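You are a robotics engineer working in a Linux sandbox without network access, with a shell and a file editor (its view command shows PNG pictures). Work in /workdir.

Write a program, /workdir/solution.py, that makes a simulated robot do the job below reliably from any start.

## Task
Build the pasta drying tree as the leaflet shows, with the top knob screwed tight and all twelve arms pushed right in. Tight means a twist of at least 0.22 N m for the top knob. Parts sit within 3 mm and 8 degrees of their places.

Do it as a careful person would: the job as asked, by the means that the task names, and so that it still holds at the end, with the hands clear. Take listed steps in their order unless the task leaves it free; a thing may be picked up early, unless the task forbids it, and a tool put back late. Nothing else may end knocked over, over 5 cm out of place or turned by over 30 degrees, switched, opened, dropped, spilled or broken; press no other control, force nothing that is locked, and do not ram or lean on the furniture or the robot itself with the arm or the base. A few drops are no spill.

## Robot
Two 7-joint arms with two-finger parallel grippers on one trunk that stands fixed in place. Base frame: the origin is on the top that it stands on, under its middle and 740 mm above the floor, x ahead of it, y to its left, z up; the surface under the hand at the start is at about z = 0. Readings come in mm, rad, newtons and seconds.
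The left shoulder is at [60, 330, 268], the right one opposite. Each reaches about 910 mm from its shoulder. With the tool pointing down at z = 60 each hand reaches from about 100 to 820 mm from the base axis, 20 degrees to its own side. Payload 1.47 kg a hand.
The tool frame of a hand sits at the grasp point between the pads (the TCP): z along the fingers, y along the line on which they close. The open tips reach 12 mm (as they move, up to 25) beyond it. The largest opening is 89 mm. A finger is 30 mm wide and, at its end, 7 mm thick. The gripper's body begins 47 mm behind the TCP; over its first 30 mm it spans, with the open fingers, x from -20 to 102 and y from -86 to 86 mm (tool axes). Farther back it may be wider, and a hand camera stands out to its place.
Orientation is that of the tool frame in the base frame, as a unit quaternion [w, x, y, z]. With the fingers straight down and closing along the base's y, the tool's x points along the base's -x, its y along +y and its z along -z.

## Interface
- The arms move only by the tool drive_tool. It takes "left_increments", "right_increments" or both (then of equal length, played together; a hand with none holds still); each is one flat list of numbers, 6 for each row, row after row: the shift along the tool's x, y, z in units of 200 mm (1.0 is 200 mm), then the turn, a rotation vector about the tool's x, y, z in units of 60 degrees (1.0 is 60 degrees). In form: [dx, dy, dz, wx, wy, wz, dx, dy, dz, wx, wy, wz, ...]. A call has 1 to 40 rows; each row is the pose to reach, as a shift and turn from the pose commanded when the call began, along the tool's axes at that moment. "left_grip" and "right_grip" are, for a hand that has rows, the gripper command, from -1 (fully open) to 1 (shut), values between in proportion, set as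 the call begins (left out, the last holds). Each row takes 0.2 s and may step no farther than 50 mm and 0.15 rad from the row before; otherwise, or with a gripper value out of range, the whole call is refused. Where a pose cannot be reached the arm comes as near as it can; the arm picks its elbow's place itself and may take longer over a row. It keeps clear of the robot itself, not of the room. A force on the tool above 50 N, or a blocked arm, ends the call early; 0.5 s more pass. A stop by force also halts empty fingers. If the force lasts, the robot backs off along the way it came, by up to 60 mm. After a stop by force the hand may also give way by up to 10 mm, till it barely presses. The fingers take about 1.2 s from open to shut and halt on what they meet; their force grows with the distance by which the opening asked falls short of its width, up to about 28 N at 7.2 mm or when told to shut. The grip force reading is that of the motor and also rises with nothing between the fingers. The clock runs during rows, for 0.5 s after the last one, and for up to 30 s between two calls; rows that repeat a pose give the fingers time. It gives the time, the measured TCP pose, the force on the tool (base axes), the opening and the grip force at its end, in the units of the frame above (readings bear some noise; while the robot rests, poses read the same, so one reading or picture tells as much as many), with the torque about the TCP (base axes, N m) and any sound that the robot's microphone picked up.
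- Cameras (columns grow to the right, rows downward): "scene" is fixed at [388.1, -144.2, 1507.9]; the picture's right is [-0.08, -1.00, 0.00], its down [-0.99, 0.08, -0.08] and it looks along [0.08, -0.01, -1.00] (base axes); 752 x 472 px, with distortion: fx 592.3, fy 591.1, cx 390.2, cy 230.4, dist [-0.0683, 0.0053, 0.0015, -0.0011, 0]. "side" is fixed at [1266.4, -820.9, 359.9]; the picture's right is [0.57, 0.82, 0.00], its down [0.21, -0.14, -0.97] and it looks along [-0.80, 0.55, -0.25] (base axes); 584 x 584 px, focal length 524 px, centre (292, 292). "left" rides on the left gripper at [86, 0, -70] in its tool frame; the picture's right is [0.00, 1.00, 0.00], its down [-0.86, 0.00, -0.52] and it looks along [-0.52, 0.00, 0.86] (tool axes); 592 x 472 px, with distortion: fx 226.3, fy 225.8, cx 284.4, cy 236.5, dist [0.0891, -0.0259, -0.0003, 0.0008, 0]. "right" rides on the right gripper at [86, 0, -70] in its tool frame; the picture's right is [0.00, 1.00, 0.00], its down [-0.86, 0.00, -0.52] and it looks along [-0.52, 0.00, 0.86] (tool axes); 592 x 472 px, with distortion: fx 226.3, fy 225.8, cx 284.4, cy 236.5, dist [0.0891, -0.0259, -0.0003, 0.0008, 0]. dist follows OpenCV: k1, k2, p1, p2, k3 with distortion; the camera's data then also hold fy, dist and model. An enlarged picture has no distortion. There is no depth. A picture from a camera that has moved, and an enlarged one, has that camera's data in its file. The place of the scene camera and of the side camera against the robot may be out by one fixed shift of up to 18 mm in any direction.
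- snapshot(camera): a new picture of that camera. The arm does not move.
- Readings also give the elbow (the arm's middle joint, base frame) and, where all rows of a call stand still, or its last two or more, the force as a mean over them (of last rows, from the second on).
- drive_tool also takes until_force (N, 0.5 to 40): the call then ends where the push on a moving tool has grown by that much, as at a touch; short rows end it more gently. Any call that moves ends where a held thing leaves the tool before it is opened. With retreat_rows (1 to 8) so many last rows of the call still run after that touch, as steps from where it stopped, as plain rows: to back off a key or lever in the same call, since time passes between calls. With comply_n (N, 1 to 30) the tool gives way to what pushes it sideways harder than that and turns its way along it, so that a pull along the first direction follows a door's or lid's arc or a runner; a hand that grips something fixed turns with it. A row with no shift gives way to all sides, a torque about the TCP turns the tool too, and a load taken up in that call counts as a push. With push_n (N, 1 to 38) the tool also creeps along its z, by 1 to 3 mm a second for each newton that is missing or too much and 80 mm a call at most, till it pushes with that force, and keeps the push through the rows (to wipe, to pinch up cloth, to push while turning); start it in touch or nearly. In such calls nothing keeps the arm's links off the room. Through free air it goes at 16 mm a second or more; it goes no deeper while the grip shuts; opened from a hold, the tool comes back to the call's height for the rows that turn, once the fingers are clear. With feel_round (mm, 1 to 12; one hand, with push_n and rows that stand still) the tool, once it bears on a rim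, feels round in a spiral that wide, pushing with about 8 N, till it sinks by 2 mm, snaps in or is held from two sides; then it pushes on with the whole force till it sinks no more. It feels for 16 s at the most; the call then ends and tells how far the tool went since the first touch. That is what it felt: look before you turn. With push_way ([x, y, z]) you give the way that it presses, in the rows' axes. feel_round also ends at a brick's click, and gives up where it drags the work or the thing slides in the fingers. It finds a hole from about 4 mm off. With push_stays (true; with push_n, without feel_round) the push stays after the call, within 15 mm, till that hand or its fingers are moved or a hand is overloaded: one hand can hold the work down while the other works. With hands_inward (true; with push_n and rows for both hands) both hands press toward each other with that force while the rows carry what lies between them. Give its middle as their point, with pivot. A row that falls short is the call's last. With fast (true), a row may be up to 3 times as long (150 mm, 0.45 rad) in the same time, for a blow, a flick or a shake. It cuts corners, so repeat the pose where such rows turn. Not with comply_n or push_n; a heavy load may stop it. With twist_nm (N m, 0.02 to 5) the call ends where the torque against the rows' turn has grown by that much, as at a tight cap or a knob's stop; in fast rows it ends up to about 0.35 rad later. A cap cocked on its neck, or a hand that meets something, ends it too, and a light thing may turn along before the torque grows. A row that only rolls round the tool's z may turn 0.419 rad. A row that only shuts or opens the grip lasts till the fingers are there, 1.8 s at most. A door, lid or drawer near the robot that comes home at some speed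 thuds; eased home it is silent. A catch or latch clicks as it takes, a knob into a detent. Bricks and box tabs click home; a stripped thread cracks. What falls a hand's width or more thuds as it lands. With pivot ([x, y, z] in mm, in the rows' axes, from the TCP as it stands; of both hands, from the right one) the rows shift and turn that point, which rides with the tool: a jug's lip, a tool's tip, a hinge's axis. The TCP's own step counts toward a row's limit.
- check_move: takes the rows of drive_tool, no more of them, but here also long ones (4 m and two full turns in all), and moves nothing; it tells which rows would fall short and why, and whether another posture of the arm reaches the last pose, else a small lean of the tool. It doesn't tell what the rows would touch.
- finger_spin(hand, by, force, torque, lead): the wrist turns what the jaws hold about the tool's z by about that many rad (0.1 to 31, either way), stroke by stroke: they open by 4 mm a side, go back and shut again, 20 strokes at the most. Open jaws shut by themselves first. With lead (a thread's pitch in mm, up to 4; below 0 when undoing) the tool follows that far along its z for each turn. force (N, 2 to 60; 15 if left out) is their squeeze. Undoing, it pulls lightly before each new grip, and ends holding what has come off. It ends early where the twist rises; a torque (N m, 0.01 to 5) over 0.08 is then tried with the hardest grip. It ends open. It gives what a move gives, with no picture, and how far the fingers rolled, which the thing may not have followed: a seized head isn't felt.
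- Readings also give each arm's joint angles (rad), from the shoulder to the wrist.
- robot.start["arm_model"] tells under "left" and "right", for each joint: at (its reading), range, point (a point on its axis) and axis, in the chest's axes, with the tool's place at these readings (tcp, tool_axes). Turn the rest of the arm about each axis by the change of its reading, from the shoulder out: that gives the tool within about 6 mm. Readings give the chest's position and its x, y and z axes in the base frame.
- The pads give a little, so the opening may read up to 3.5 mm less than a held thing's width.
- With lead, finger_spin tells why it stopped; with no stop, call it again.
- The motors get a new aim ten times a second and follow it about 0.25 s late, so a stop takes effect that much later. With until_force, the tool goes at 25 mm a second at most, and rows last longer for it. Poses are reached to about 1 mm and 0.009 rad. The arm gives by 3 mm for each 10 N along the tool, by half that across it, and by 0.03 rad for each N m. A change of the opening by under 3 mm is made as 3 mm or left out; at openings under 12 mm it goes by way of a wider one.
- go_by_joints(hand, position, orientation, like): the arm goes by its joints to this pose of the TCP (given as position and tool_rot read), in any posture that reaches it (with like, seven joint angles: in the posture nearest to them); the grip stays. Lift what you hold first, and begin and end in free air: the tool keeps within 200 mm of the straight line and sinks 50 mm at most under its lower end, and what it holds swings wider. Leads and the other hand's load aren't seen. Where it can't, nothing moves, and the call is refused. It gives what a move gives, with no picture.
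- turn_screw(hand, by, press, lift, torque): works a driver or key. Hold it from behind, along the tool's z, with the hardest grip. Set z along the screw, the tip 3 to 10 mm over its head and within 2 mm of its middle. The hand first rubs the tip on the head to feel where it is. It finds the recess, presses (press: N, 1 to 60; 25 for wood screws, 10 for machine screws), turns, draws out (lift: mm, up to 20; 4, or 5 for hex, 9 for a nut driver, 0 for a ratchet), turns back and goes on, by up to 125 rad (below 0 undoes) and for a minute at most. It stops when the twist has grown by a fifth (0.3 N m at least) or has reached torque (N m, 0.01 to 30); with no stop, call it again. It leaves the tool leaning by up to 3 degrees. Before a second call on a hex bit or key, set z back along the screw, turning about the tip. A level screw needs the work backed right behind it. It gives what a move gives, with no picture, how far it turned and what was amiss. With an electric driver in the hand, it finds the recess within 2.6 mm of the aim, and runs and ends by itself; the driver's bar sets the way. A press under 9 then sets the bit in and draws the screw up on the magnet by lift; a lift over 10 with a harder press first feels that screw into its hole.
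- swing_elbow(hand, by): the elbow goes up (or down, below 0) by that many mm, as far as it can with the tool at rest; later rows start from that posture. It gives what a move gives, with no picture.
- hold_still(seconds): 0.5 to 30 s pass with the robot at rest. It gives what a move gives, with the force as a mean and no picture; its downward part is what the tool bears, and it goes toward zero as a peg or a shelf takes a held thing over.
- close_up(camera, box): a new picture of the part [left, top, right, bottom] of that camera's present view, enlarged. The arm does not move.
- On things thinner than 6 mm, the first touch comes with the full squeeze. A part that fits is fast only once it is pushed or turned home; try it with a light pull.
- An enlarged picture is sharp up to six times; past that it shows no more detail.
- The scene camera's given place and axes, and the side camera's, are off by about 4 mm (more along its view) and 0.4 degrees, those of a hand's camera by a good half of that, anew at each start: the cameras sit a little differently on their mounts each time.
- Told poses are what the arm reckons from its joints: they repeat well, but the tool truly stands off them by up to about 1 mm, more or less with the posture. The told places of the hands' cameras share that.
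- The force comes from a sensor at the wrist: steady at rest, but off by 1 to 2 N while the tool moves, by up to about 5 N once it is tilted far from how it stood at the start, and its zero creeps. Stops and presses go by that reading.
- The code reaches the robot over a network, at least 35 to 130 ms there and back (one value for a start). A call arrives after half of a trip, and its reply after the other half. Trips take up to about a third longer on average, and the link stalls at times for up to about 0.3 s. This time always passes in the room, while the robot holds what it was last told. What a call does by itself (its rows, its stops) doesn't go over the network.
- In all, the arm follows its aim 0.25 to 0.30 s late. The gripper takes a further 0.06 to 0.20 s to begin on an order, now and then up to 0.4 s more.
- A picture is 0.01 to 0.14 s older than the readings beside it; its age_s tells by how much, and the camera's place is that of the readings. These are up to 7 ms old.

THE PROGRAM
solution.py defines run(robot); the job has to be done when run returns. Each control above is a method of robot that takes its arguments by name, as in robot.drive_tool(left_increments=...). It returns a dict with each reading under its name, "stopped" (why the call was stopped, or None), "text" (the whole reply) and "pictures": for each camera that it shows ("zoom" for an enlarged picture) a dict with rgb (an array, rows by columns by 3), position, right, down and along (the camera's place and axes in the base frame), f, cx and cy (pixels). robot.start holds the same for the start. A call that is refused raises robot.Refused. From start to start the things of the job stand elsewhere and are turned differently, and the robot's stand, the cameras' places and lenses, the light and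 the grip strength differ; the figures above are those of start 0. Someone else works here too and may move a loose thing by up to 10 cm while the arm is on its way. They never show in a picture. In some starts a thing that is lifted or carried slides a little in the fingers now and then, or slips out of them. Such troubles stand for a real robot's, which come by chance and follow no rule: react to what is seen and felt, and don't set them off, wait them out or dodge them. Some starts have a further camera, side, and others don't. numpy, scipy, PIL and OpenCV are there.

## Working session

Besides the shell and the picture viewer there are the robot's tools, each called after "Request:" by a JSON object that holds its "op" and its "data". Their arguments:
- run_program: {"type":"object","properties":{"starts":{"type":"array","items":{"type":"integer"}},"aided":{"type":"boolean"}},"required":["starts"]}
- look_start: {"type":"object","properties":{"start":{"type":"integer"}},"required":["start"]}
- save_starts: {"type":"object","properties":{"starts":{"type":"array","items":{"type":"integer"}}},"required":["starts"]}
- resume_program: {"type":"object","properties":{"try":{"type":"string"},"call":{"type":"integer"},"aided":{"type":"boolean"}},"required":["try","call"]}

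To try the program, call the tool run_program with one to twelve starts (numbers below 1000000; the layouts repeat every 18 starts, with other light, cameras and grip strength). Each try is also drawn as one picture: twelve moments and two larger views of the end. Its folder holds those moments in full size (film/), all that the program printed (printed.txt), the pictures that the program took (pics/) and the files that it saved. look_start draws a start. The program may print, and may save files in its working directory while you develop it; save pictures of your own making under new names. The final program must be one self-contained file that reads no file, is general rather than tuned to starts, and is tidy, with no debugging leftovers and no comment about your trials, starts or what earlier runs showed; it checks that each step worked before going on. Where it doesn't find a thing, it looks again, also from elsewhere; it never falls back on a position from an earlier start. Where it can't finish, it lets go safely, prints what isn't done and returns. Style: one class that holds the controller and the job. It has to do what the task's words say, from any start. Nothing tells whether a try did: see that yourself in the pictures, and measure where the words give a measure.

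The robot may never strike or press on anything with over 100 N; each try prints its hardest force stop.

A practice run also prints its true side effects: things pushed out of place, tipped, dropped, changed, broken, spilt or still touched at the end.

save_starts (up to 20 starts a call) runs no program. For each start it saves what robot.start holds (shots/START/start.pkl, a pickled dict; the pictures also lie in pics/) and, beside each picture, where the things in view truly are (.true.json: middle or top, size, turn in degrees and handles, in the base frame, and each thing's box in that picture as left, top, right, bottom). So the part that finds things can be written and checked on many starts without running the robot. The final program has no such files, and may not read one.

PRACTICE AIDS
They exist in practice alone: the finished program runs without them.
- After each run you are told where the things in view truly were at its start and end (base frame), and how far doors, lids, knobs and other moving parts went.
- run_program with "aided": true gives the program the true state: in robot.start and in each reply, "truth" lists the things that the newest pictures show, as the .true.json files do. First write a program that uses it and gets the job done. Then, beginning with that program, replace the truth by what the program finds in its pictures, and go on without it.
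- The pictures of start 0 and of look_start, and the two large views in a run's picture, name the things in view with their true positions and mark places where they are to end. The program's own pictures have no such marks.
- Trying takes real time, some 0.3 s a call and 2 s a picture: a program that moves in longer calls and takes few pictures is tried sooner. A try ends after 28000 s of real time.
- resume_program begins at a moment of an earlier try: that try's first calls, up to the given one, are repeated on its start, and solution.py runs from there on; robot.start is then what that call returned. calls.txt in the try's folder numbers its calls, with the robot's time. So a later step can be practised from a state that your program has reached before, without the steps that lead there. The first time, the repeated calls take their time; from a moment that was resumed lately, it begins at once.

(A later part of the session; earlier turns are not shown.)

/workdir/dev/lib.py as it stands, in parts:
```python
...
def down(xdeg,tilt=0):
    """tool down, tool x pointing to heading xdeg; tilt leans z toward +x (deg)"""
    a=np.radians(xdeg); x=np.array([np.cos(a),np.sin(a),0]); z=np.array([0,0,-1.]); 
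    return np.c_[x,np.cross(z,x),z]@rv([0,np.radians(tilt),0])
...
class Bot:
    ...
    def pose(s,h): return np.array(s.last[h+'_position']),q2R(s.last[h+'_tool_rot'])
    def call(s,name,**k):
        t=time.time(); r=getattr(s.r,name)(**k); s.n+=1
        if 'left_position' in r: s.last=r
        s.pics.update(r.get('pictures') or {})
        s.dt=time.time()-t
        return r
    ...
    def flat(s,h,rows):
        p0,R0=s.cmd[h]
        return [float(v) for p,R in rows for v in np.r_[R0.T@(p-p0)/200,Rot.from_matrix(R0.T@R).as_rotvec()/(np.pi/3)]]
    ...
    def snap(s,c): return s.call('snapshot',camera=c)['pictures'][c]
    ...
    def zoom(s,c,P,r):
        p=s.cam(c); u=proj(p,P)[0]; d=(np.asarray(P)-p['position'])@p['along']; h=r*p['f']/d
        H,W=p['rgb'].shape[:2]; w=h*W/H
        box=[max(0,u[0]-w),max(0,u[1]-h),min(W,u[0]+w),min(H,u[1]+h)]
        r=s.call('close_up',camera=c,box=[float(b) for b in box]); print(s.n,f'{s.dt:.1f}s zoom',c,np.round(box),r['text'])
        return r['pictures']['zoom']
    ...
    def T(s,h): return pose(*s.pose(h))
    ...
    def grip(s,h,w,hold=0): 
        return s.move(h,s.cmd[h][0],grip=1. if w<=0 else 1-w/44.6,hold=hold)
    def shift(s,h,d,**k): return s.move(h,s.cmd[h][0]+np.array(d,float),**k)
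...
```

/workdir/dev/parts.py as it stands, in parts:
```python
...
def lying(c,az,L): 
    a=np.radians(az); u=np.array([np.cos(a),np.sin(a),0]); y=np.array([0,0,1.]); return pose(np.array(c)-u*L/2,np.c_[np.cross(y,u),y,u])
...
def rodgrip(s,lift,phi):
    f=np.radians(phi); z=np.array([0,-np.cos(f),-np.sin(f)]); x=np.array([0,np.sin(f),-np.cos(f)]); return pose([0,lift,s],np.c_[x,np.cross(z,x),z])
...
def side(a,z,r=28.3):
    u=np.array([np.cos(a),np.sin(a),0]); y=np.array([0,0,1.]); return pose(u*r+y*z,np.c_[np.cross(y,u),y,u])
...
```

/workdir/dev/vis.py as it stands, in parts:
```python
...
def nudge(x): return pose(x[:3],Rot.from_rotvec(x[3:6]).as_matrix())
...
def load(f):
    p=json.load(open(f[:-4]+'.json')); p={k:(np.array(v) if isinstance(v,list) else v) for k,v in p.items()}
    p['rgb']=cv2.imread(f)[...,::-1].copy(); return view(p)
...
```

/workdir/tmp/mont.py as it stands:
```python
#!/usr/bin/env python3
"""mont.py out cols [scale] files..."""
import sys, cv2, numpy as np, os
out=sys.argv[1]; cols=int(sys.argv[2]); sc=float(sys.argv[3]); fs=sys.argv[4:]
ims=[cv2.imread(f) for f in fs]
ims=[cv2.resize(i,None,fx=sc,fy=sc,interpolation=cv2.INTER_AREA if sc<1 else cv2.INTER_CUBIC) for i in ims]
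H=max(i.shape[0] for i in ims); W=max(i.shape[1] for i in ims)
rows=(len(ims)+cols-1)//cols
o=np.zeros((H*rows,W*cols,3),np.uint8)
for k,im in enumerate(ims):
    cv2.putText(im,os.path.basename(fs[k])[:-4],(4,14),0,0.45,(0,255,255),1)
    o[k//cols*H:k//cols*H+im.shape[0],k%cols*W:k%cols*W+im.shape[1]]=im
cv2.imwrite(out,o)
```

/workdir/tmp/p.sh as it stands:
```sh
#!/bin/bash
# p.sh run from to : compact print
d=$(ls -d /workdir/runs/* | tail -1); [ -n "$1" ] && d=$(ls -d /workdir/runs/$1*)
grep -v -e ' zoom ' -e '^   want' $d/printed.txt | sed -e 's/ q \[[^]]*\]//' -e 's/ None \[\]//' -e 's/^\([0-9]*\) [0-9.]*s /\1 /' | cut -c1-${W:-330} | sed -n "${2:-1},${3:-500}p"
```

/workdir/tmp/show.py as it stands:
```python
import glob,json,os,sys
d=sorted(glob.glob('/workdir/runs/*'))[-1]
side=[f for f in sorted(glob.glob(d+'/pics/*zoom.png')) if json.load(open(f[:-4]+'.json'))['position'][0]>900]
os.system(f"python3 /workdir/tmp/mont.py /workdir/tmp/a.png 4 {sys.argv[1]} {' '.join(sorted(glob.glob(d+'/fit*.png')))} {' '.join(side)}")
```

View /workdir/tmp/a.png

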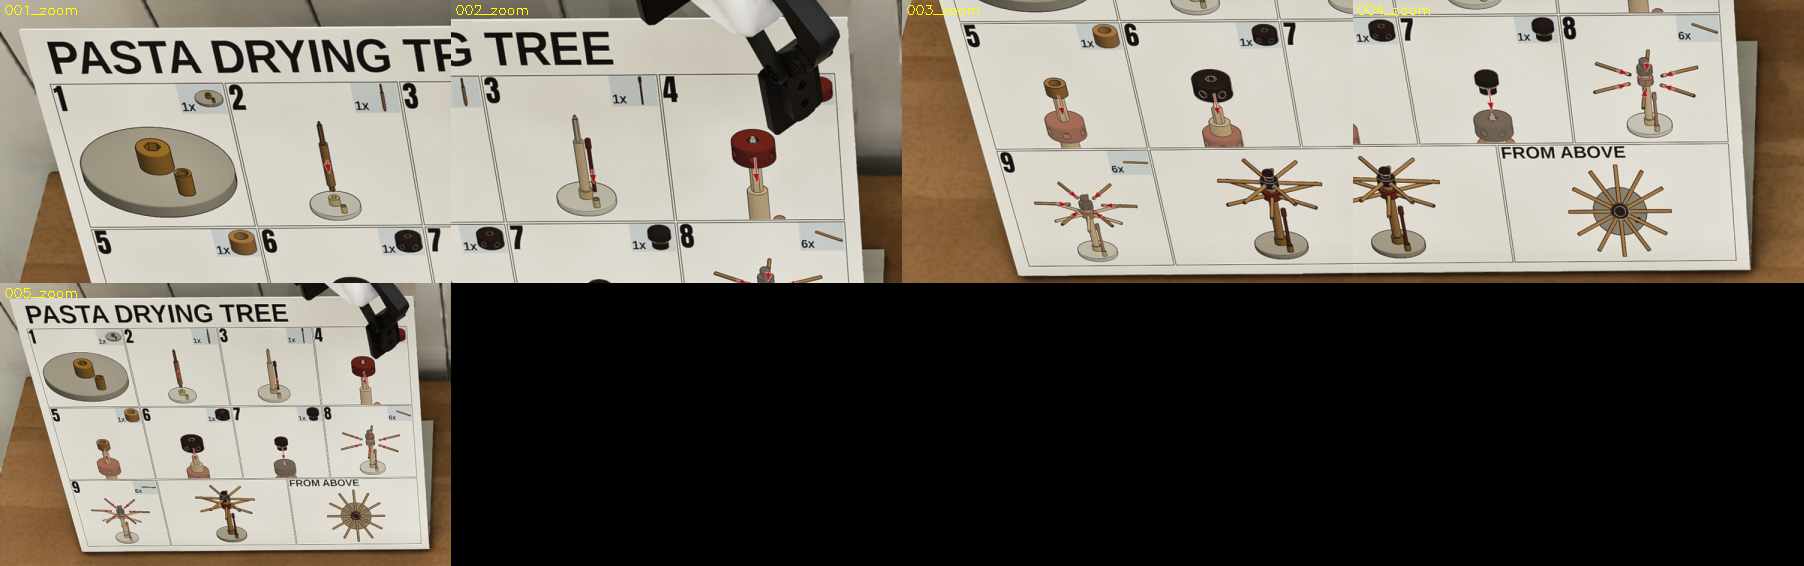

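```bash
cd /workdir; python3 tmp/mont.py tmp/a.png 1 2 runs/002_start12/pics/00[34]_zoom.png; cat runs/002_start12/pics/004_zoom.json; python3 -c "
import json
for t in json.load(open('shots/12/pics/000_scene.true.json')): print(t)
" 2>&1 | cut -c1-300 | head -40
```

```text
{"position": [736.6, 55.8, 1065.7], "right": [-0.7188, 0.6952, 0.0], "down": [0.6332, 0.6547, -0.4128], "along": [-0.287, -0.2967, -0.9108], "f": 3038.4, "cx": 930.7, "cy": 764.0, "age_s": 0.037}time_s
things
```

View /workdir/tmp/a.png

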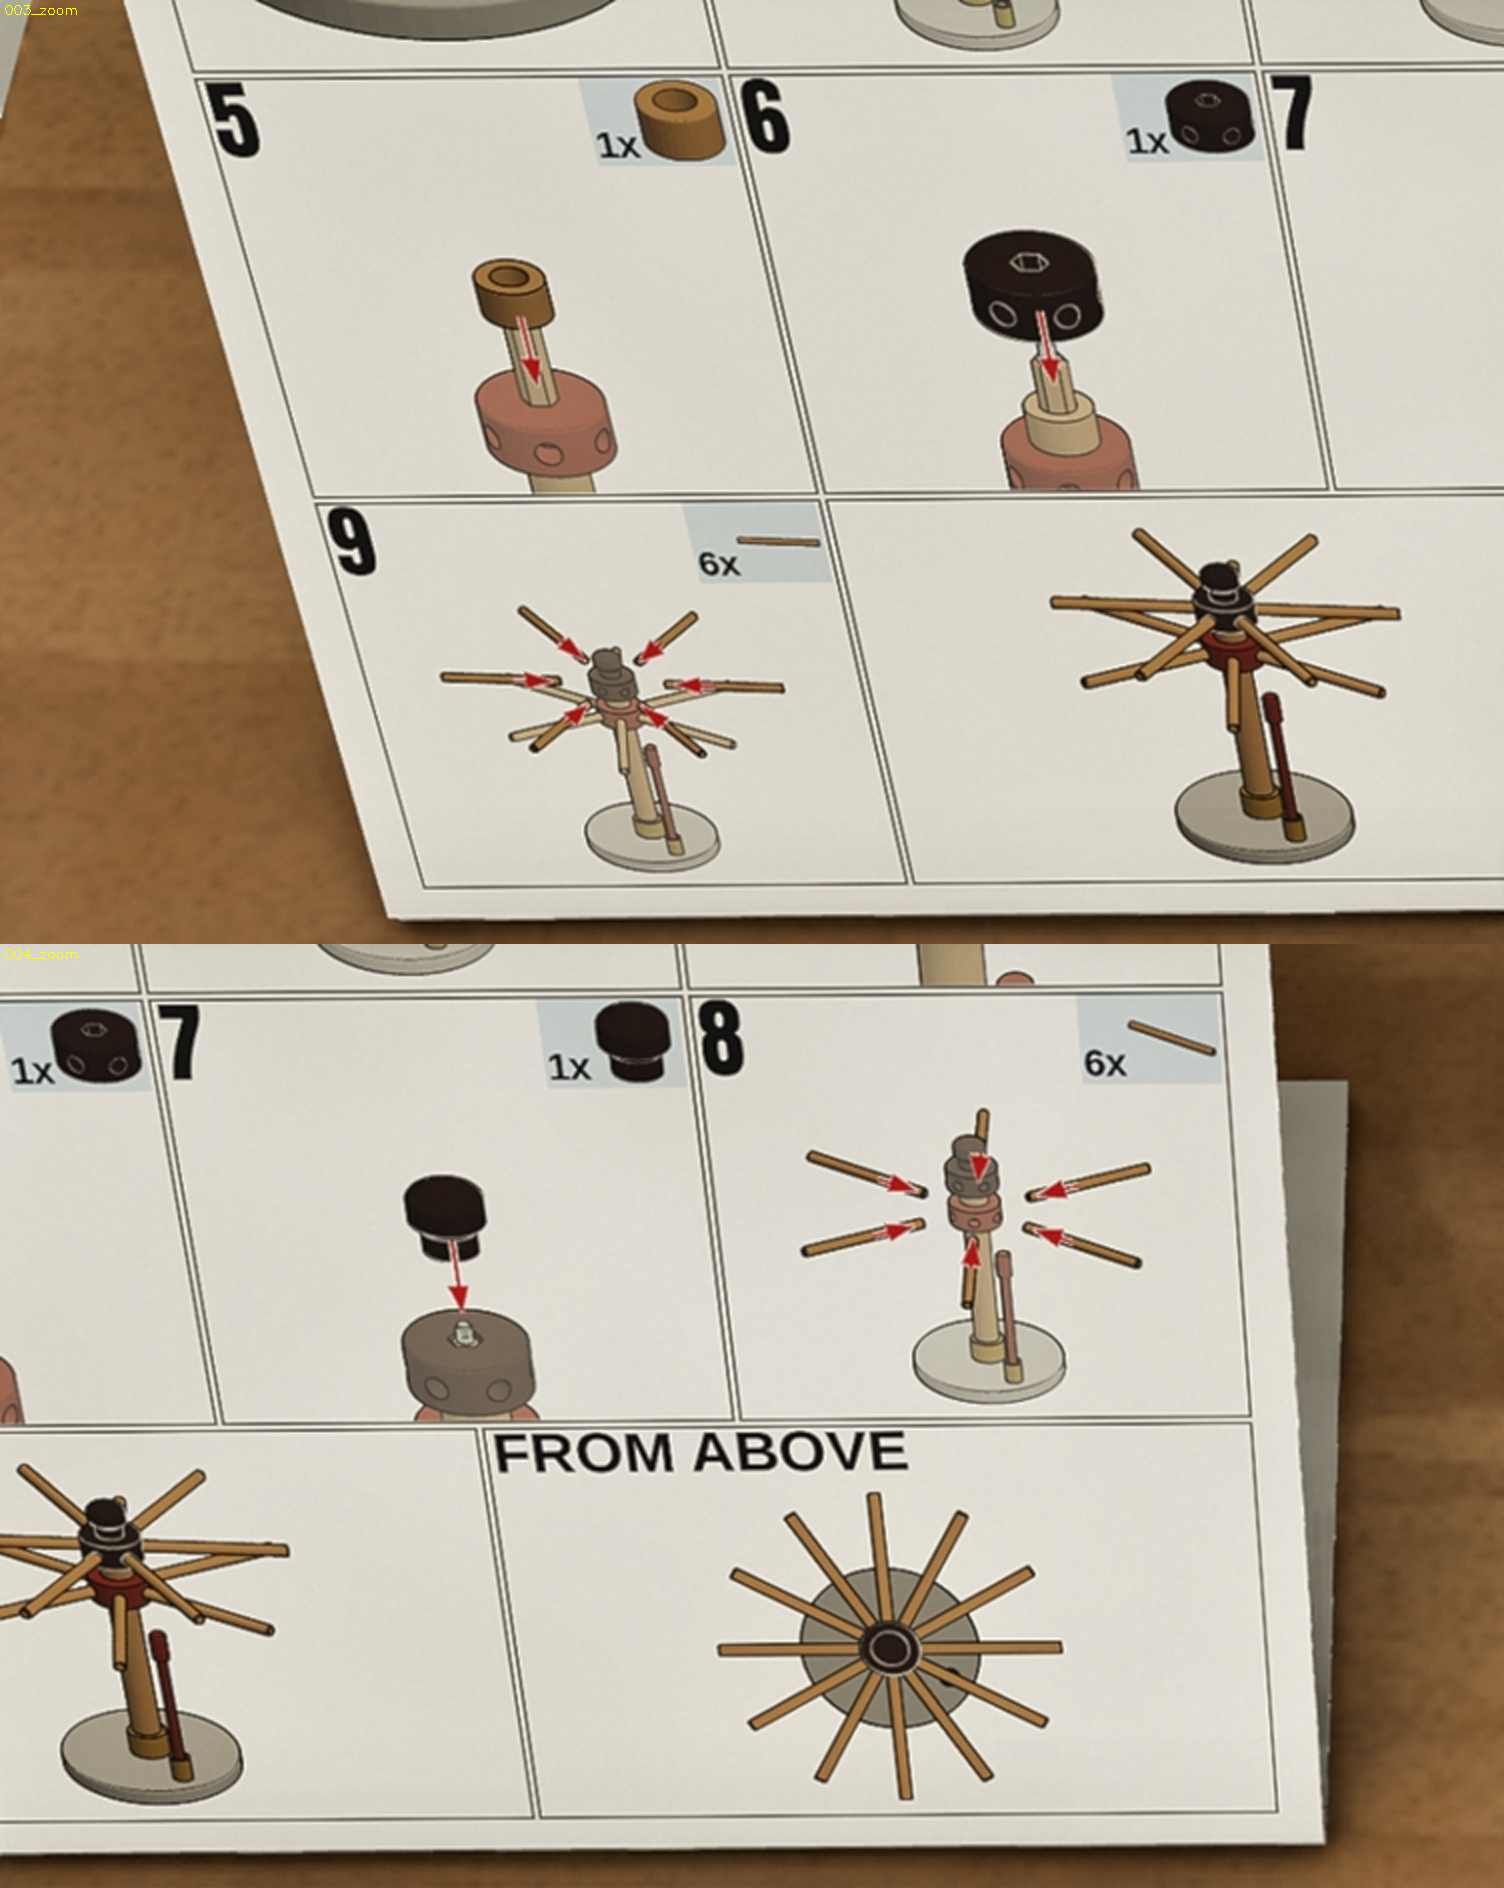

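```bash
cd /workdir; python3 -c "
import json,glob
for f in glob.glob('shots/12/pics/*.true.json'):
  print(f)
  if 'scene' in f:
    for t in json.load(open(f))['things']: print({k:v for k,v in t.items() if k!='box'})
" 2>&1 | cut -c1-220 | head -40
cat > solution.py <<'EOF'
import sys; sys.path.insert(0,'/workdir/dev')
from lib import *
def tr(b,*names):
    b.snap('scene'); r=b.call('hold_still',seconds=.5)
    print([(t['name'],t['centre'],t['yaw'],t['tilt']) for t in r.get('truth',[]) if any(n in t['name'] for n in names) and (t['centre'][2]>30 or 'foot' in t['name'])])
def log(T): return np.r_[T[:3,3],np.degrees(Rot.from_matrix(T[:3,:3]).as_rotvec())]
def both(b,C,hold=1):
    kw={}
    for h in C:
        rows=[(C[h][:3,3],C[h][:3,:3])]*(1+hold); kw[h+'_increments']=b.flat(h,rows); b.cmd[h]=rows[-1]
    r=b.call('drive_tool',**kw)
    extra=[l for l in r['text'].split('\n') if not l.startswith(('left_','right_','chest','t:','left joints','right joints'))]
    if r['stopped'] or extra: print(r['stopped'],extra)
    return r
def run(robot):
    pass
EOF
```

```text
shots/12/pics/000_side.true.json
shots/12/pics/000_scene.true.json
{'name': 'marble foot', 'centre': [353.0, -303.0, 22.0], 'size': [170.0, 170.0, 44.0], 'yaw': -66.0, 'tilt': 0, 'foot_top_z': [0.0, 44.0]}
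{'name': 'beech post', 'centre': [551.0, -92.0, 30.0], 'size': [28.0, 28.0, 275.0], 'yaw': 39.0, 'tilt': 90, 'foot_top_z': [15.0, 45.0]}
{'name': 'noodle wand', 'centre': [521.0, -139.0, 21.0], 'size': [16.0, 16.0, 180.0], 'yaw': 39.0, 'tilt': 90, 'foot_top_z': [12.0, 30.0]}
{'name': 'beech spacer', 'centre': [402.0, -65.0, 10.0], 'size': [32.0, 30.0, 20.0], 'yaw': -24.0, 'tilt': 0, 'foot_top_z': [0.0, 20.0]}
{'name': 'cherry hub', 'centre': [525.0, -379.0, 14.0], 'size': [57.0, 58.0, 28.0], 'yaw': -145.0, 'tilt': 0, 'foot_top_z': [0.0, 28.0]}
{'name': 'drying arm', 'centre': [805.0, -262.0, 6.0], 'size': [150.0, 12.0, 12.0], 'yaw': 131.0, 'tilt': 0, 'foot_top_z': [0.0, 12.0]}
{'name': 'drying arm', 'centre': [760.0, -372.0, 22.0], 'size': [150.0, 12.0, 12.0], 'yaw': 134.0, 'tilt': 5, 'foot_top_z': [15.0, 29.0]}
{'name': 'drying arm', 'centre': [733.0, -398.0, 22.0], 'size': [150.0, 12.0, 12.0], 'yaw': 134.0, 'tilt': 5, 'foot_top_z': [15.0, 29.0]}
{'name': 'drying arm', 'centre': [707.0, -423.0, 22.0], 'size': [150.0, 12.0, 12.0], 'yaw': 134.0, 'tilt': 5, 'foot_top_z': [15.0, 29.0]}
{'name': 'drying arm', 'centre': [682.0, -448.0, 22.0], 'size': [150.0, 12.0, 12.0], 'yaw': 134.0, 'tilt': 5, 'foot_top_z': [15.0, 29.0]}
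{'name': 'drying arm', 'centre': [656.0, -473.0, 22.0], 'size': [150.0, 12.0, 12.0], 'yaw': 134.0, 'tilt': 5, 'foot_top_z': [15.0, 29.0]}
{'name': 'walnut hub', 'centre': [584.0, -522.0, 14.0], 'size': [58.0, 57.0, 28.0], 'yaw': -37.0, 'tilt': 0, 'foot_top_z': [0.0, 28.0]}
{'name': 'drying arm', 'centre': [259.0, 68.0, 22.0], 'size': [150.0, 12.0, 12.0], 'yaw': 135.0, 'tilt': 5, 'foot_top_z': [15.0, 29.0]}
{'name': 'drying arm', 'centre': [233.0, 43.0, 22.0], 'size': [150.0, 12.0, 12.0], 'yaw': 135.0, 'tilt': 5, 'foot_top_z': [15.0, 29.0]}
{'name': 'drying arm', 'centre': [207.0, 17.0, 22.0], 'size': [150.0, 12.0, 12.0], 'yaw': 135.0, 'tilt': 5, 'foot_top_z': [15.0, 29.0]}
{'name': 'drying arm', 'centre': [181.0, -8.0, 22.0], 'size': [150.0, 12.0, 12.0], 'yaw': 135.0, 'tilt': 5, 'foot_top_z': [15.0, 29.0]}
shots/12/pics/000_right.true.json
shots/12/pics/000_left.true.json
```

```bash
cd /workdir; python3 - <<'EOF'
s=open('solution.py').read()
s=s[:s.index('def run(')]+'''def run(robot):
    b=Bot(robot); F=flat([352.7,-302.5],-96); G=rodgrip(100,12,30); H={}
    b.go('right',[560,-400,350],down(-45))
    for h,Tp in (('right',lying([682,-448,22],134,150)),('left',lying([259,68,22],135,150))):
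        b.gt(h,pose([0,0,250])@Tp@G); b.grip(h,24);b.mv(h,pose([0,0,30])@Tp@G)
        Tp,_=b.see(h,ARM,Tp,[2,1,2,.01,.02,.001],[0,0,40],55)
        b.mv(h,Tp@G,step=10); b.grip(h,0,3); b.shift(h,[0,0,220])
        Tp,_=b.see(h,ARM,b.T(h)@inv(G),[1,2,2,.03,.01,.001],[0,0,30],55); H[h]=inv(b.T(h))@Tp
    A={'right':np.radians(30),'left':np.radians(210)}; FF={}
    for h in A:
        a=A[h]; b.gt(h,F@side(a,223,130)@inv(H[h])); b.mv(h,F@side(a,223,50)@inv(H[h]))
        Tp,p=b.see(h,ARM,b.T(h)@H[h],[1,1,1,.01,.01,.001],[0,0,-10],55); H[h]=inv(b.T(h))@Tp
        FF[h],_=b.see(h,TREE,F,[2,2,.5,1e-5,1e-5,.02],p=p)
        b.mv(h,FF[h]@side(a,223,33)@inv(H[h]),step=10)
    E={h:np.eye(4) for h in A}
    for i in range(26):
        rr=33-1.5*i
        r=both(b,{h:FF[h]@side(A[h],223,rr)@E[h]@inv(H[h]) for h in A}); out=''; big=0
        for h in A:
            S=FF[h]@side(A[h],223,0); D=inv(S)@b.T(h)@H[h]; e=log(D); f=S[:3,:3].T@r[h+'_force']
            out+=f' | {h[0]} {e.round(1)} F {f.round(1)}'; big=max(big,f[2])
            e[2]=0; e[3:]=np.radians(e[3:]); E[h]=nudge(-.7*e)@E[h]
        print(b.n,rr,out)
        if i%4==3: b.zoom('side',put(F,[0,0,230]),120)
        if big>27: break
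    tr(b,'arm','post','foot','hub')
    for h in A: b.see(h,ARM,b.T(h)@H[h],[1,1,1,.01,.01,.001],[0,0,20],55)
    both(b,{h:b.T(h) for h in A})
    for h in A: b.grip(h,30)
    for h in A: b.mv(h,b.T(h)@pose([0,0,-60]))
    b.zoom('side',put(F,[0,0,170]),190)
    tr(b,'arm','post','foot','hub')
'''
open('solution.py','w').write(s)
EOF
```

```text
(no output)
```

Request:
{"op": "resume_program", "data": {"try": "007_start12", "call": 179, "aided": true}}

```text
start 12: the program ran to its end; ended at 429 s after 63 calls; force stops 0; side effects: none; picture: runs/011_start12/film.png
truly, at the start (base frame, mm): marble foot middle [353.0, -303.0, 22.0], turned -66.0 degrees; beech post middle [551.0, -92.0, 30.0], turned 39.0 degrees; noodle wand middle [521.0, -139.0, 21.0], turned 39.0 degrees; beech spacer middle [402.0, -65.0, 10.0], turned -24.0 degrees; cherry hub middle [525.0, -379.0, 14.0], turned -145.0 degrees; drying arm middle [805.0, -262.0, 6.0], turned 131.0 degrees; drying arm middle [760.0, -372.0, 22.0], turned 134.0 degrees; drying arm middle [733.0, -398.0, 22.0], turned 134.0 degrees; drying arm middle [707.0, -423.0, 22.0], turned 134.0 degrees; drying arm middle [682.0, -448.0, 22.0], turned 134.0 degrees; drying arm middle [656.0, -473.0, 22.0], turned 134.0 degrees; walnut hub middle [584.0, -522.0, 14.0], turned -37.0 degrees; drying arm middle [259.0, 68.0, 22.0], turned 135.0 degrees; drying arm middle [233.0, 43.0, 22.0], turned 135.0 degrees; drying arm middle [207.0, 17.0, 22.0], turned 135.0 degrees; drying arm middle [181.0, -8.0, 22.0], turned 135.0 degrees
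truly, at the end (base frame, mm): marble foot middle [353.0, -303.0, 22.0], turned -66.0 degrees; beech post middle [353.0, -303.0, 157.0], turned -126.0 degrees; noodle wand middle [347.0, -364.0, 108.0], turned 165.0 degrees; beech spacer middle [353.0, -303.0, 247.0], turned 0.0 degrees; cherry hub middle [353.0, -303.0, 223.0], turned -126.0 degrees; drying arm middle [805.0, -262.0, 6.0], turned 131.0 degrees; drying arm middle [759.0, -373.0, 22.0], turned 134.0 degrees; drying arm middle [733.0, -398.0, 22.0], turned 134.0 degrees; drying arm middle [708.0, -423.0, 22.0], turned 134.0 degrees; drying arm middle [389.0, -383.0, 223.0], turned -66.0 degrees; drying arm middle [657.0, -472.0, 22.0], turned 134.0 degrees; walnut hub middle [353.0, -303.0, 271.0], turned -6.0 degrees; drying arm middle [313.0, -215.0, 218.0], turned 114.0 degrees; drying arm middle [234.0, 43.0, 22.0], turned 134.0 degrees; drying arm middle [208.0, 18.0, 22.0], turned 134.0 degrees; drying arm middle [183.0, -8.0, 22.0], turned 134.0 degrees
  | r [-0.2 -0.1 22.3 -0.1 -0.1 -0.1] F [-0.3 -1.1 18.2] | l [ 0.3 -1.3 21.3 -0.3 -0.1 -0. ] F [ 0.7 -0.4 18.7]
46 12.0  | r [-0.1  0.3 20.8  0.1 -0.  -0. ] F [-0.3 -0.6 18.6] | l [ 0.3 -1.5 19.7 -0.6  0.   0. ] F [ 0.5 -1.  18.6]
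47 10.5  | r [-0.   0.1 19.1  0.1 -0.  -0. ] F [-0.6 -0.2 18.4] | l [-0.3 -1.1 19.3 -0.2 -0.  -0.3] F [ 1.  -1.1 19.1]
48 1.1s zoom side [224. 141. 341. 258.] 5.00 times; it has an f, cx and cy of its own
49 9.0  | r [ 0.3  0.1 18.9 -0.  -0.1 -0.1] F [-0.7 -0.5 20.1] | l [-0.8 -0.8 18.7 -0.2 -0.   0.1] F [ 0.6 -0.7 22.3]
50 7.5  | r [-0.7 -0.1 19.  -0.5  0.3  0.3] F [-0.4 -0.7 23.8] | l [-0.2 -0.8 18.6 -0.2 -0.   0.1] F [ 0.8 -0.1 25.3]
51 6.0  | r [ 0.   0.3 19.3 -0.1 -0.1  0.1] F [-0.6 -1.1 26.2] | l [-0.4 -0.8 17.7 -0.3  0.1  0. ] F [-0.1  0.4 28.3]
[('marble foot', [353.0, -303.0, 22.0], -66.0, 0), ('beech post', [354.0, -306.0, 157.0], -126.0, 2), ('cherry hub', [355.0, -307.0, 224.0], -126.0, 2), ('drying arm', [391.0, -388.0, 221.0], -66.0, 8), ('walnut hub', [356.0, -309.0, 271.0], -6.0, 2), ('drying arm', [315.0, -220.0, 221.0], 114.0, 9)]
54 0.7s zoom right [146.  42. 420. 260.] 2.23 times; it has an f, cx and cy of its own
   fit [-0.39  0.14 -0.62] [ 0.07  0.17 -0.  ] 0.7
55 0.9s zoom left [145.  41. 420. 260.] 2.22 times; it has an f, cx and cy of its own
   fit [0.02 0.29 0.27] [-0.08 -0.02 -0.  ] 0.66
57 2.6s t=424.1 right [399.8, -409.4, 233.5] aim [ 400.2 -409.7  233.7] F [-0.6, -0.3, 0.5] T [0.01, -0.1, -0.05] op 29.7 0.0 q [-1.028, -0.103, 0.55, 2.128, 0.37, 1.543, -2.578] None []
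58 2.4s t=425.3 left [305.4, -197.8, 233.6] aim [ 305.3 -197.6  233.3] F [-0.5, 0.0, 0.0] T [-0.01, -0.06, 0.03] op 29.7 0.0 q [1.681, 0.087, -0.55, 2.149, 0.127, 0.4, -0.11] None []
59 0.9s t=426.3 right [411.8, -436.7, 285.2] aim [ 412.2 -437.1  285.2] F [-0.5, -0.1, 0.5] T [-0.04, -0.08, -0.03] op 29.7 0.0 q [-1.035, -0.049, 0.515, 1.93, 0.33, 1.691, -2.55] None []
60 0.7s t=427.3 left [293.3, -170.6, 285.7] aim [ 293.3 -170.5  285.5] F [-0.6, 0.3, -0.2] T [-0.05, -0.09, 0.02] op 29.7 0.0 q [1.679, -0.099, -0.536, 2.175, -0.079, 0.529, 0.037] None []
61 0.8s zoom side [193. 137. 373. 317.] 3.25 times; it has an f, cx and cy of its own
[('marble foot', [353.0, -303.0, 22.0], -66.0, 0), ('beech post', [353.0, -303.0, 157.0], -126.0, 0), ('cherry hub', [353.0, -303.0, 223.0], -126.0, 0), ('drying arm', [389.0, -383.0, 223.0], -66.0, 8), ('walnut hub', [353.0, -303.0, 271.0], -6.0, 0), ('drying arm', [313.0, -215.0, 218.0], 114.0, 9)]
```

```bash
cd /workdir; python3 tmp/show.py 0.6; W=260 tmp/p.sh 011 | grep -e '| r' -e fit
```

```text
   fit [-0.51  0.79  0.4 ] [-0.28  0.47  0.  ] 0.91
   fit [0.59 0.18 1.1 ] [-0.63  0.02 -0.  ] 0.82
   fit [-0.31  0.59 -0.68] [-0.2  -0.73 -0.  ] 0.66
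   fit [-1.02  1.07 -0.25] [-0.48 -0.07  0.  ] 0.91
   fit [-1.14  0.12 -0.81] [ 0.   -0.29  0.  ] 0.9
   fit [-1.09 -1.36 -0.44] [-0.    0.   -0.22] 0.68
   fit [ 0.11 -0.21  0.58] [-0.02 -0.09  0.  ] 0.88
   fit [1.47 1.46 0.27] [0.   0.   0.22] 0.64
29 33.0  | r [-0.5 -0.5 32.9 -0.1  0.3  0. ] F [-0.7  0.5  0.3] | l [ 1.1 -0.4 33.4 -0.2 -0.6  0.1] F [0.5 0.1 0.2]
30 31.5  | r [-0.5  0.1 30.3 -0.1  0.3  0. ] F [-0.9 -0.1  0.3] | l [-0.2 -0.5 31.6 -0.2 -0.1  0. ] F [ 0.6 -0.3  0.5]
31 30.0  | r [-0.1  0.1 29.3  0.3 -0.3 -0.2] F [-0.8  0.6  0.5] | l [-0.3  0.3 30.3  0.3  0.4 -0. ] F [ 0.6 -0.1  0.4]
32 28.5  | r [ 0.5  0.4 28.4  0.1 -0.2 -0. ] F [-1.1  2.2  1.3] | l [ 0.2  1.1 28.5  0.  -0.   0. ] F [-0.5  0.9  0.8]
34 27.0  | r [ 1.   0.8 26.6  0.2 -0.4  0.1] F [-0.8  2.7  2.3] | l [-0.1  0.6 27.6  0.1 -0.1  0.1] F [0.3 1.2 1.6]
35 25.5  | r [-0.3  0.9 26.8 -0.1  0.   0.4] F [0.1 3.1 4.4] | l [ 0.6  0.5 26.5  0.2 -0.2  0. ] F [0.5 2.6 4.1]
36 24.0  | r [-0.3 -0.3 23.9  0.   0.4 -0.1] F [-0.3  3.2  1.3] | l [ 0.4  0.6 24.2  0.1 -0.   0.1] F [0.8 2.4 2.8]
37 22.5  | r [-0.2 -0.6 24.  -0.3 -0.2 -0.1] F [-0.3  0.7  4.8] | l [-0.3 -0.9 23.9 -0.2  0.2 -0.2] F [1.2 2.2 6. ]
39 21.0  | r [ 0.2 -0.6 24.1 -0.3 -0.2 -0.1] F [-0.6  1.4  8.5] | l [-0.9 -2.2 23.1 -0.3  0.4 -0.2] F [0.6 2.3 9.3]
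40 19.5  | r [-0.1 -0.6 24.1 -0.4  0.   0.2] F [-0.2  0.  10.7] | l [-0.3 -2.5 23.  -0.2 -0.1  0. ] F [ 0.5  1.1 11.1]
41 18.0  | r [-0.1 -0.6 23.9 -0.7  0.1  0.2] F [-0.7 -0.3 13.6] | l [-0.1 -2.6 22.9 -0.5 -0.1 -0. ] F [ 0.   0.7 14.8]
42 16.5  | r [ 0.1 -0.2 24.2 -0.4 -0.4 -0.2] F [-0.7 -2.2 15.8] | l [-0.3 -2.1 22.9 -0.4  0.   0.1] F [ 0.3  0.4 17.1]
44 15.0  | r [ 0.4 -0.  23.6 -0.1 -0.  -0. ] F [-0.5 -1.5 17.5] | l [-0.2 -1.9 22.7 -0.1 -0.   0.1] F [ 0.9 -0.5 17.8]
45 13.5  | r [-0.2 -0.1 22.3 -0.1 -0.1 -0.1] F [-0.3 -1.1 18.2] | l [ 0.3 -1.3 21.3 -0.3 -0.1 -0. ] F [ 0.7 -0.4 18.7]
46 12.0  | r [-0.1  0.3 20.8  0.1 -0.  -0. ] F [-0.3 -0.6 18.6] | l [ 0.3 -1.5 19.7 -0.6  0.   0. ] F [ 0.5 -1.  18.6]
47 10.5  | r [-0.   0.1 19.1  0.1 -0.  -0. ] F [-0.6 -0.2 18.4] | l [-0.3 -1.1 19.3 -0.2 -0.  -0.3] F [ 1.  -1.1 19.1]
49 9.0  | r [ 0.3  0.1 18.9 -0.  -0.1 -0.1] F [-0.7 -0.5 20.1] | l [-0.8 -0.8 18.7 -0.2 -0.   0.1] F [ 0.6 -0.7 22.3]
50 7.5  | r [-0.7 -0.1 19.  -0.5  0.3  0.3] F [-0.4 -0.7 23.8] | l [-0.2 -0.8 18.6 -0.2 -0.   0.1] F [ 0.8 -0.1 25.3]
51 6.0  | r [ 0.   0.3 19.3 -0.1 -0.1  0.1] F [-0.6 -1.1 26.2] | l [-0.4 -0.8 17.7 -0.3  0.1  0. ] F [-0.1  0.4 28.3]
   fit [-0.39  0.14 -0.62] [ 0.07  0.17 -0.  ] 0.7
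   fit [0.02 0.29 0.27] [-0.08 -0.02 -0.  ] 0.66
```

View /workdir/tmp/a.png

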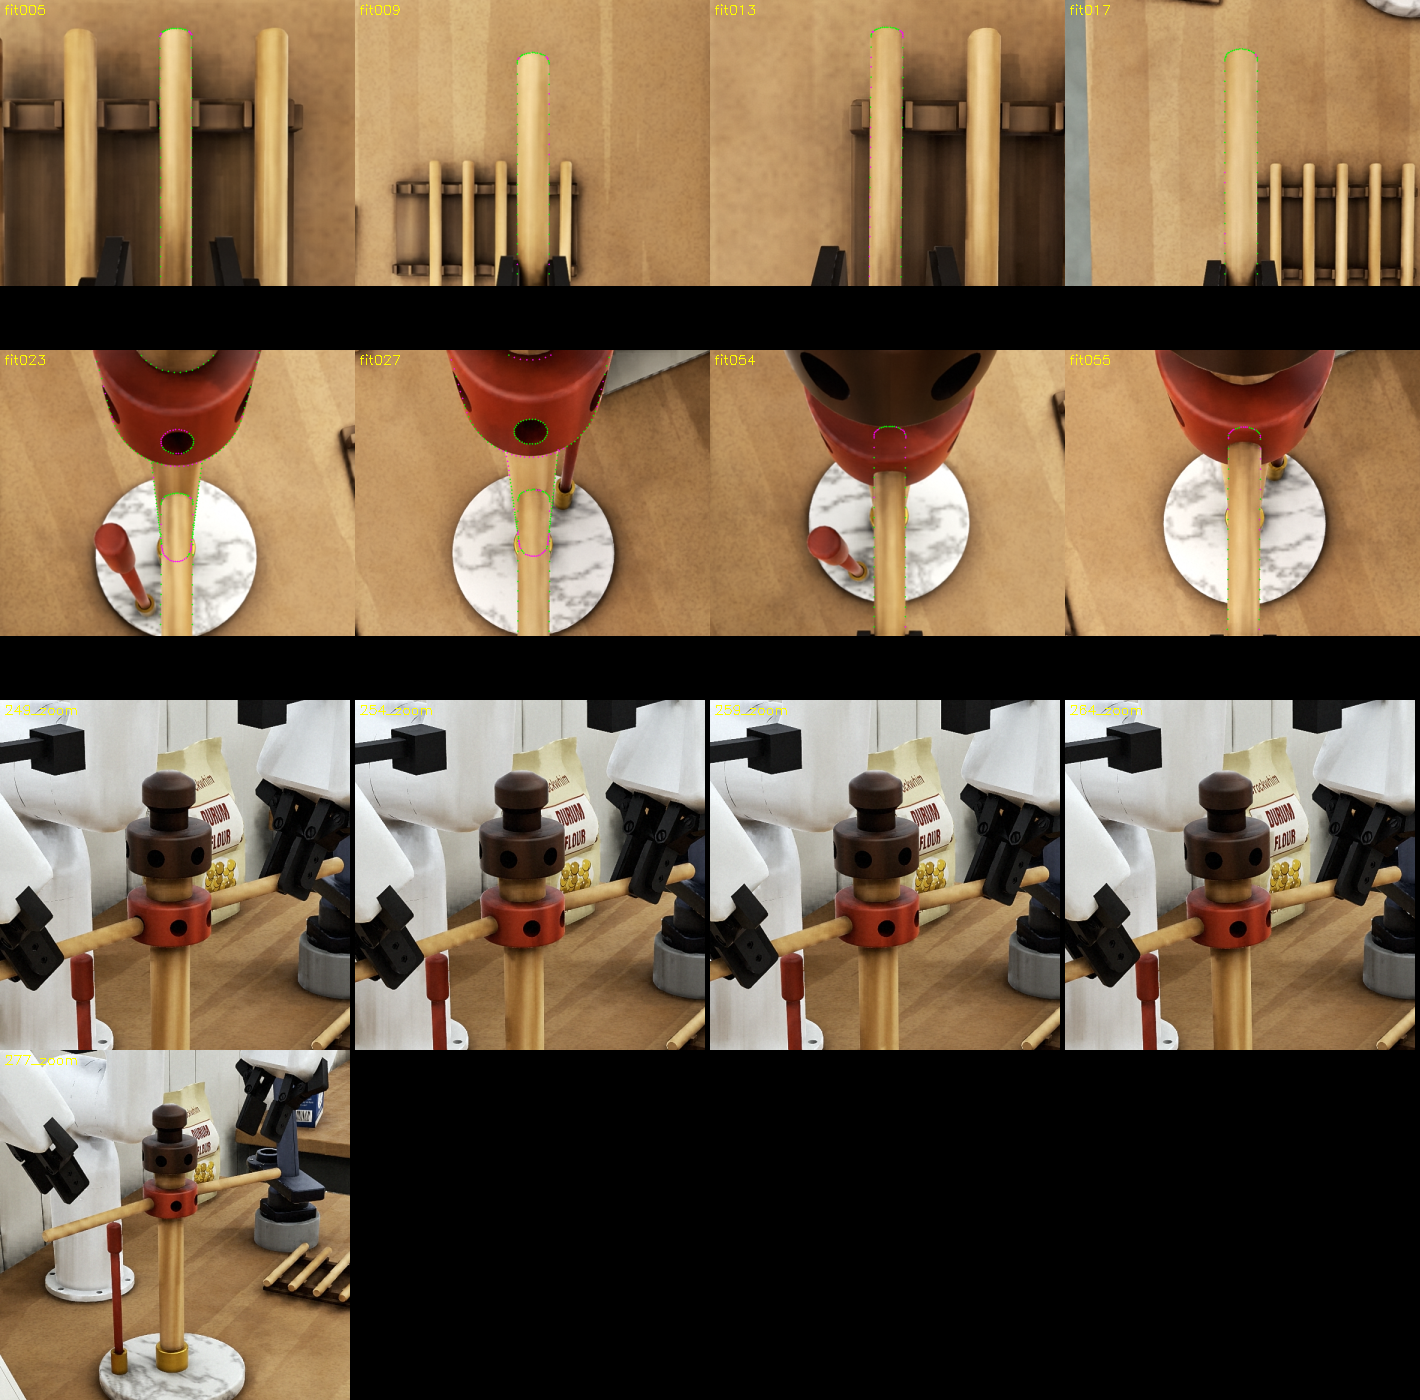

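```bash
cd /workdir; cat > tmp/lay.py <<'EOF'
import json,glob,numpy as np,cv2
ims=[]
for s in range(18):
    T={}
    for f in glob.glob(f'shots/{s}/pics/*.true.json'):
        for t in json.load(open(f))['things']: T[(t['name'],tuple(t['centre']))]=t
    im=np.full((330,300,3),255,np.uint8); k=.25
    P=lambda x,y:(int((400-y)*k),int((1000-x)*k))
    for y in (330,-330): cv2.circle(im,P(60,y),16,(0,0,0),1)
    for x in range(0,1000,200): cv2.line(im,P(x,400),P(x,-800),(230,230,230),1)
    for y in range(-800,400,200): cv2.line(im,P(-300,y),P(1000,y),(230,230,230),1)
    n=0
    for (nm,c),t in T.items():
        a=np.radians(t['yaw']); 
        if 'arm' in nm: u=np.array([np.cos(a),np.sin(a)])*75; cv2.line(im,P(*(c[:2]+u)),P(*(c[:2]-u)),(0,140,255) if c[2]>20 else (255,0,0),2); n+=1
        elif 'post' in nm or 'wand' in nm:
            u=np.array([-np.sin(a),np.cos(a)])*t['size'][2]/2; cv2.line(im,P(*(c[:2]+u)),P(*(c[:2]-u)),(0,160,0),5 if 'post' in nm else 2); cv2.circle(im,P(*(c[:2]+u)),4,(0,0,0),-1)
        else:
            cv2.circle(im,P(*c[:2]),int(t['size'][0]/2*k),{'m':(150,150,150),'c':(0,0,255),'w':(0,0,60),'b':(0,200,200)}[nm[0]],-1)
            if 'foot' in nm: cv2.circle(im,P(*c[:2]),int(162*k),(150,150,150),1)
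    cv2.putText(im,f'{s} n={n}',(3,12),0,.45,(0,0,0)); cv2.rectangle(im,(0,0),(299,329),(0,0,0)); ims.append(im)
cv2.imwrite('tmp/a.png',np.vstack([np.hstack(ims[i:i+6]) for i in (0,6,12)]))
EOF
python3 tmp/lay.py; ls shots/0/pics
```

```text
000_left.json
000_left.png
000_left.true.json
000_right.json
000_right.png
000_right.true.json
000_scene.json
000_scene.png
000_scene.true.json
000_side.json
000_side.png
000_side.true.json
```

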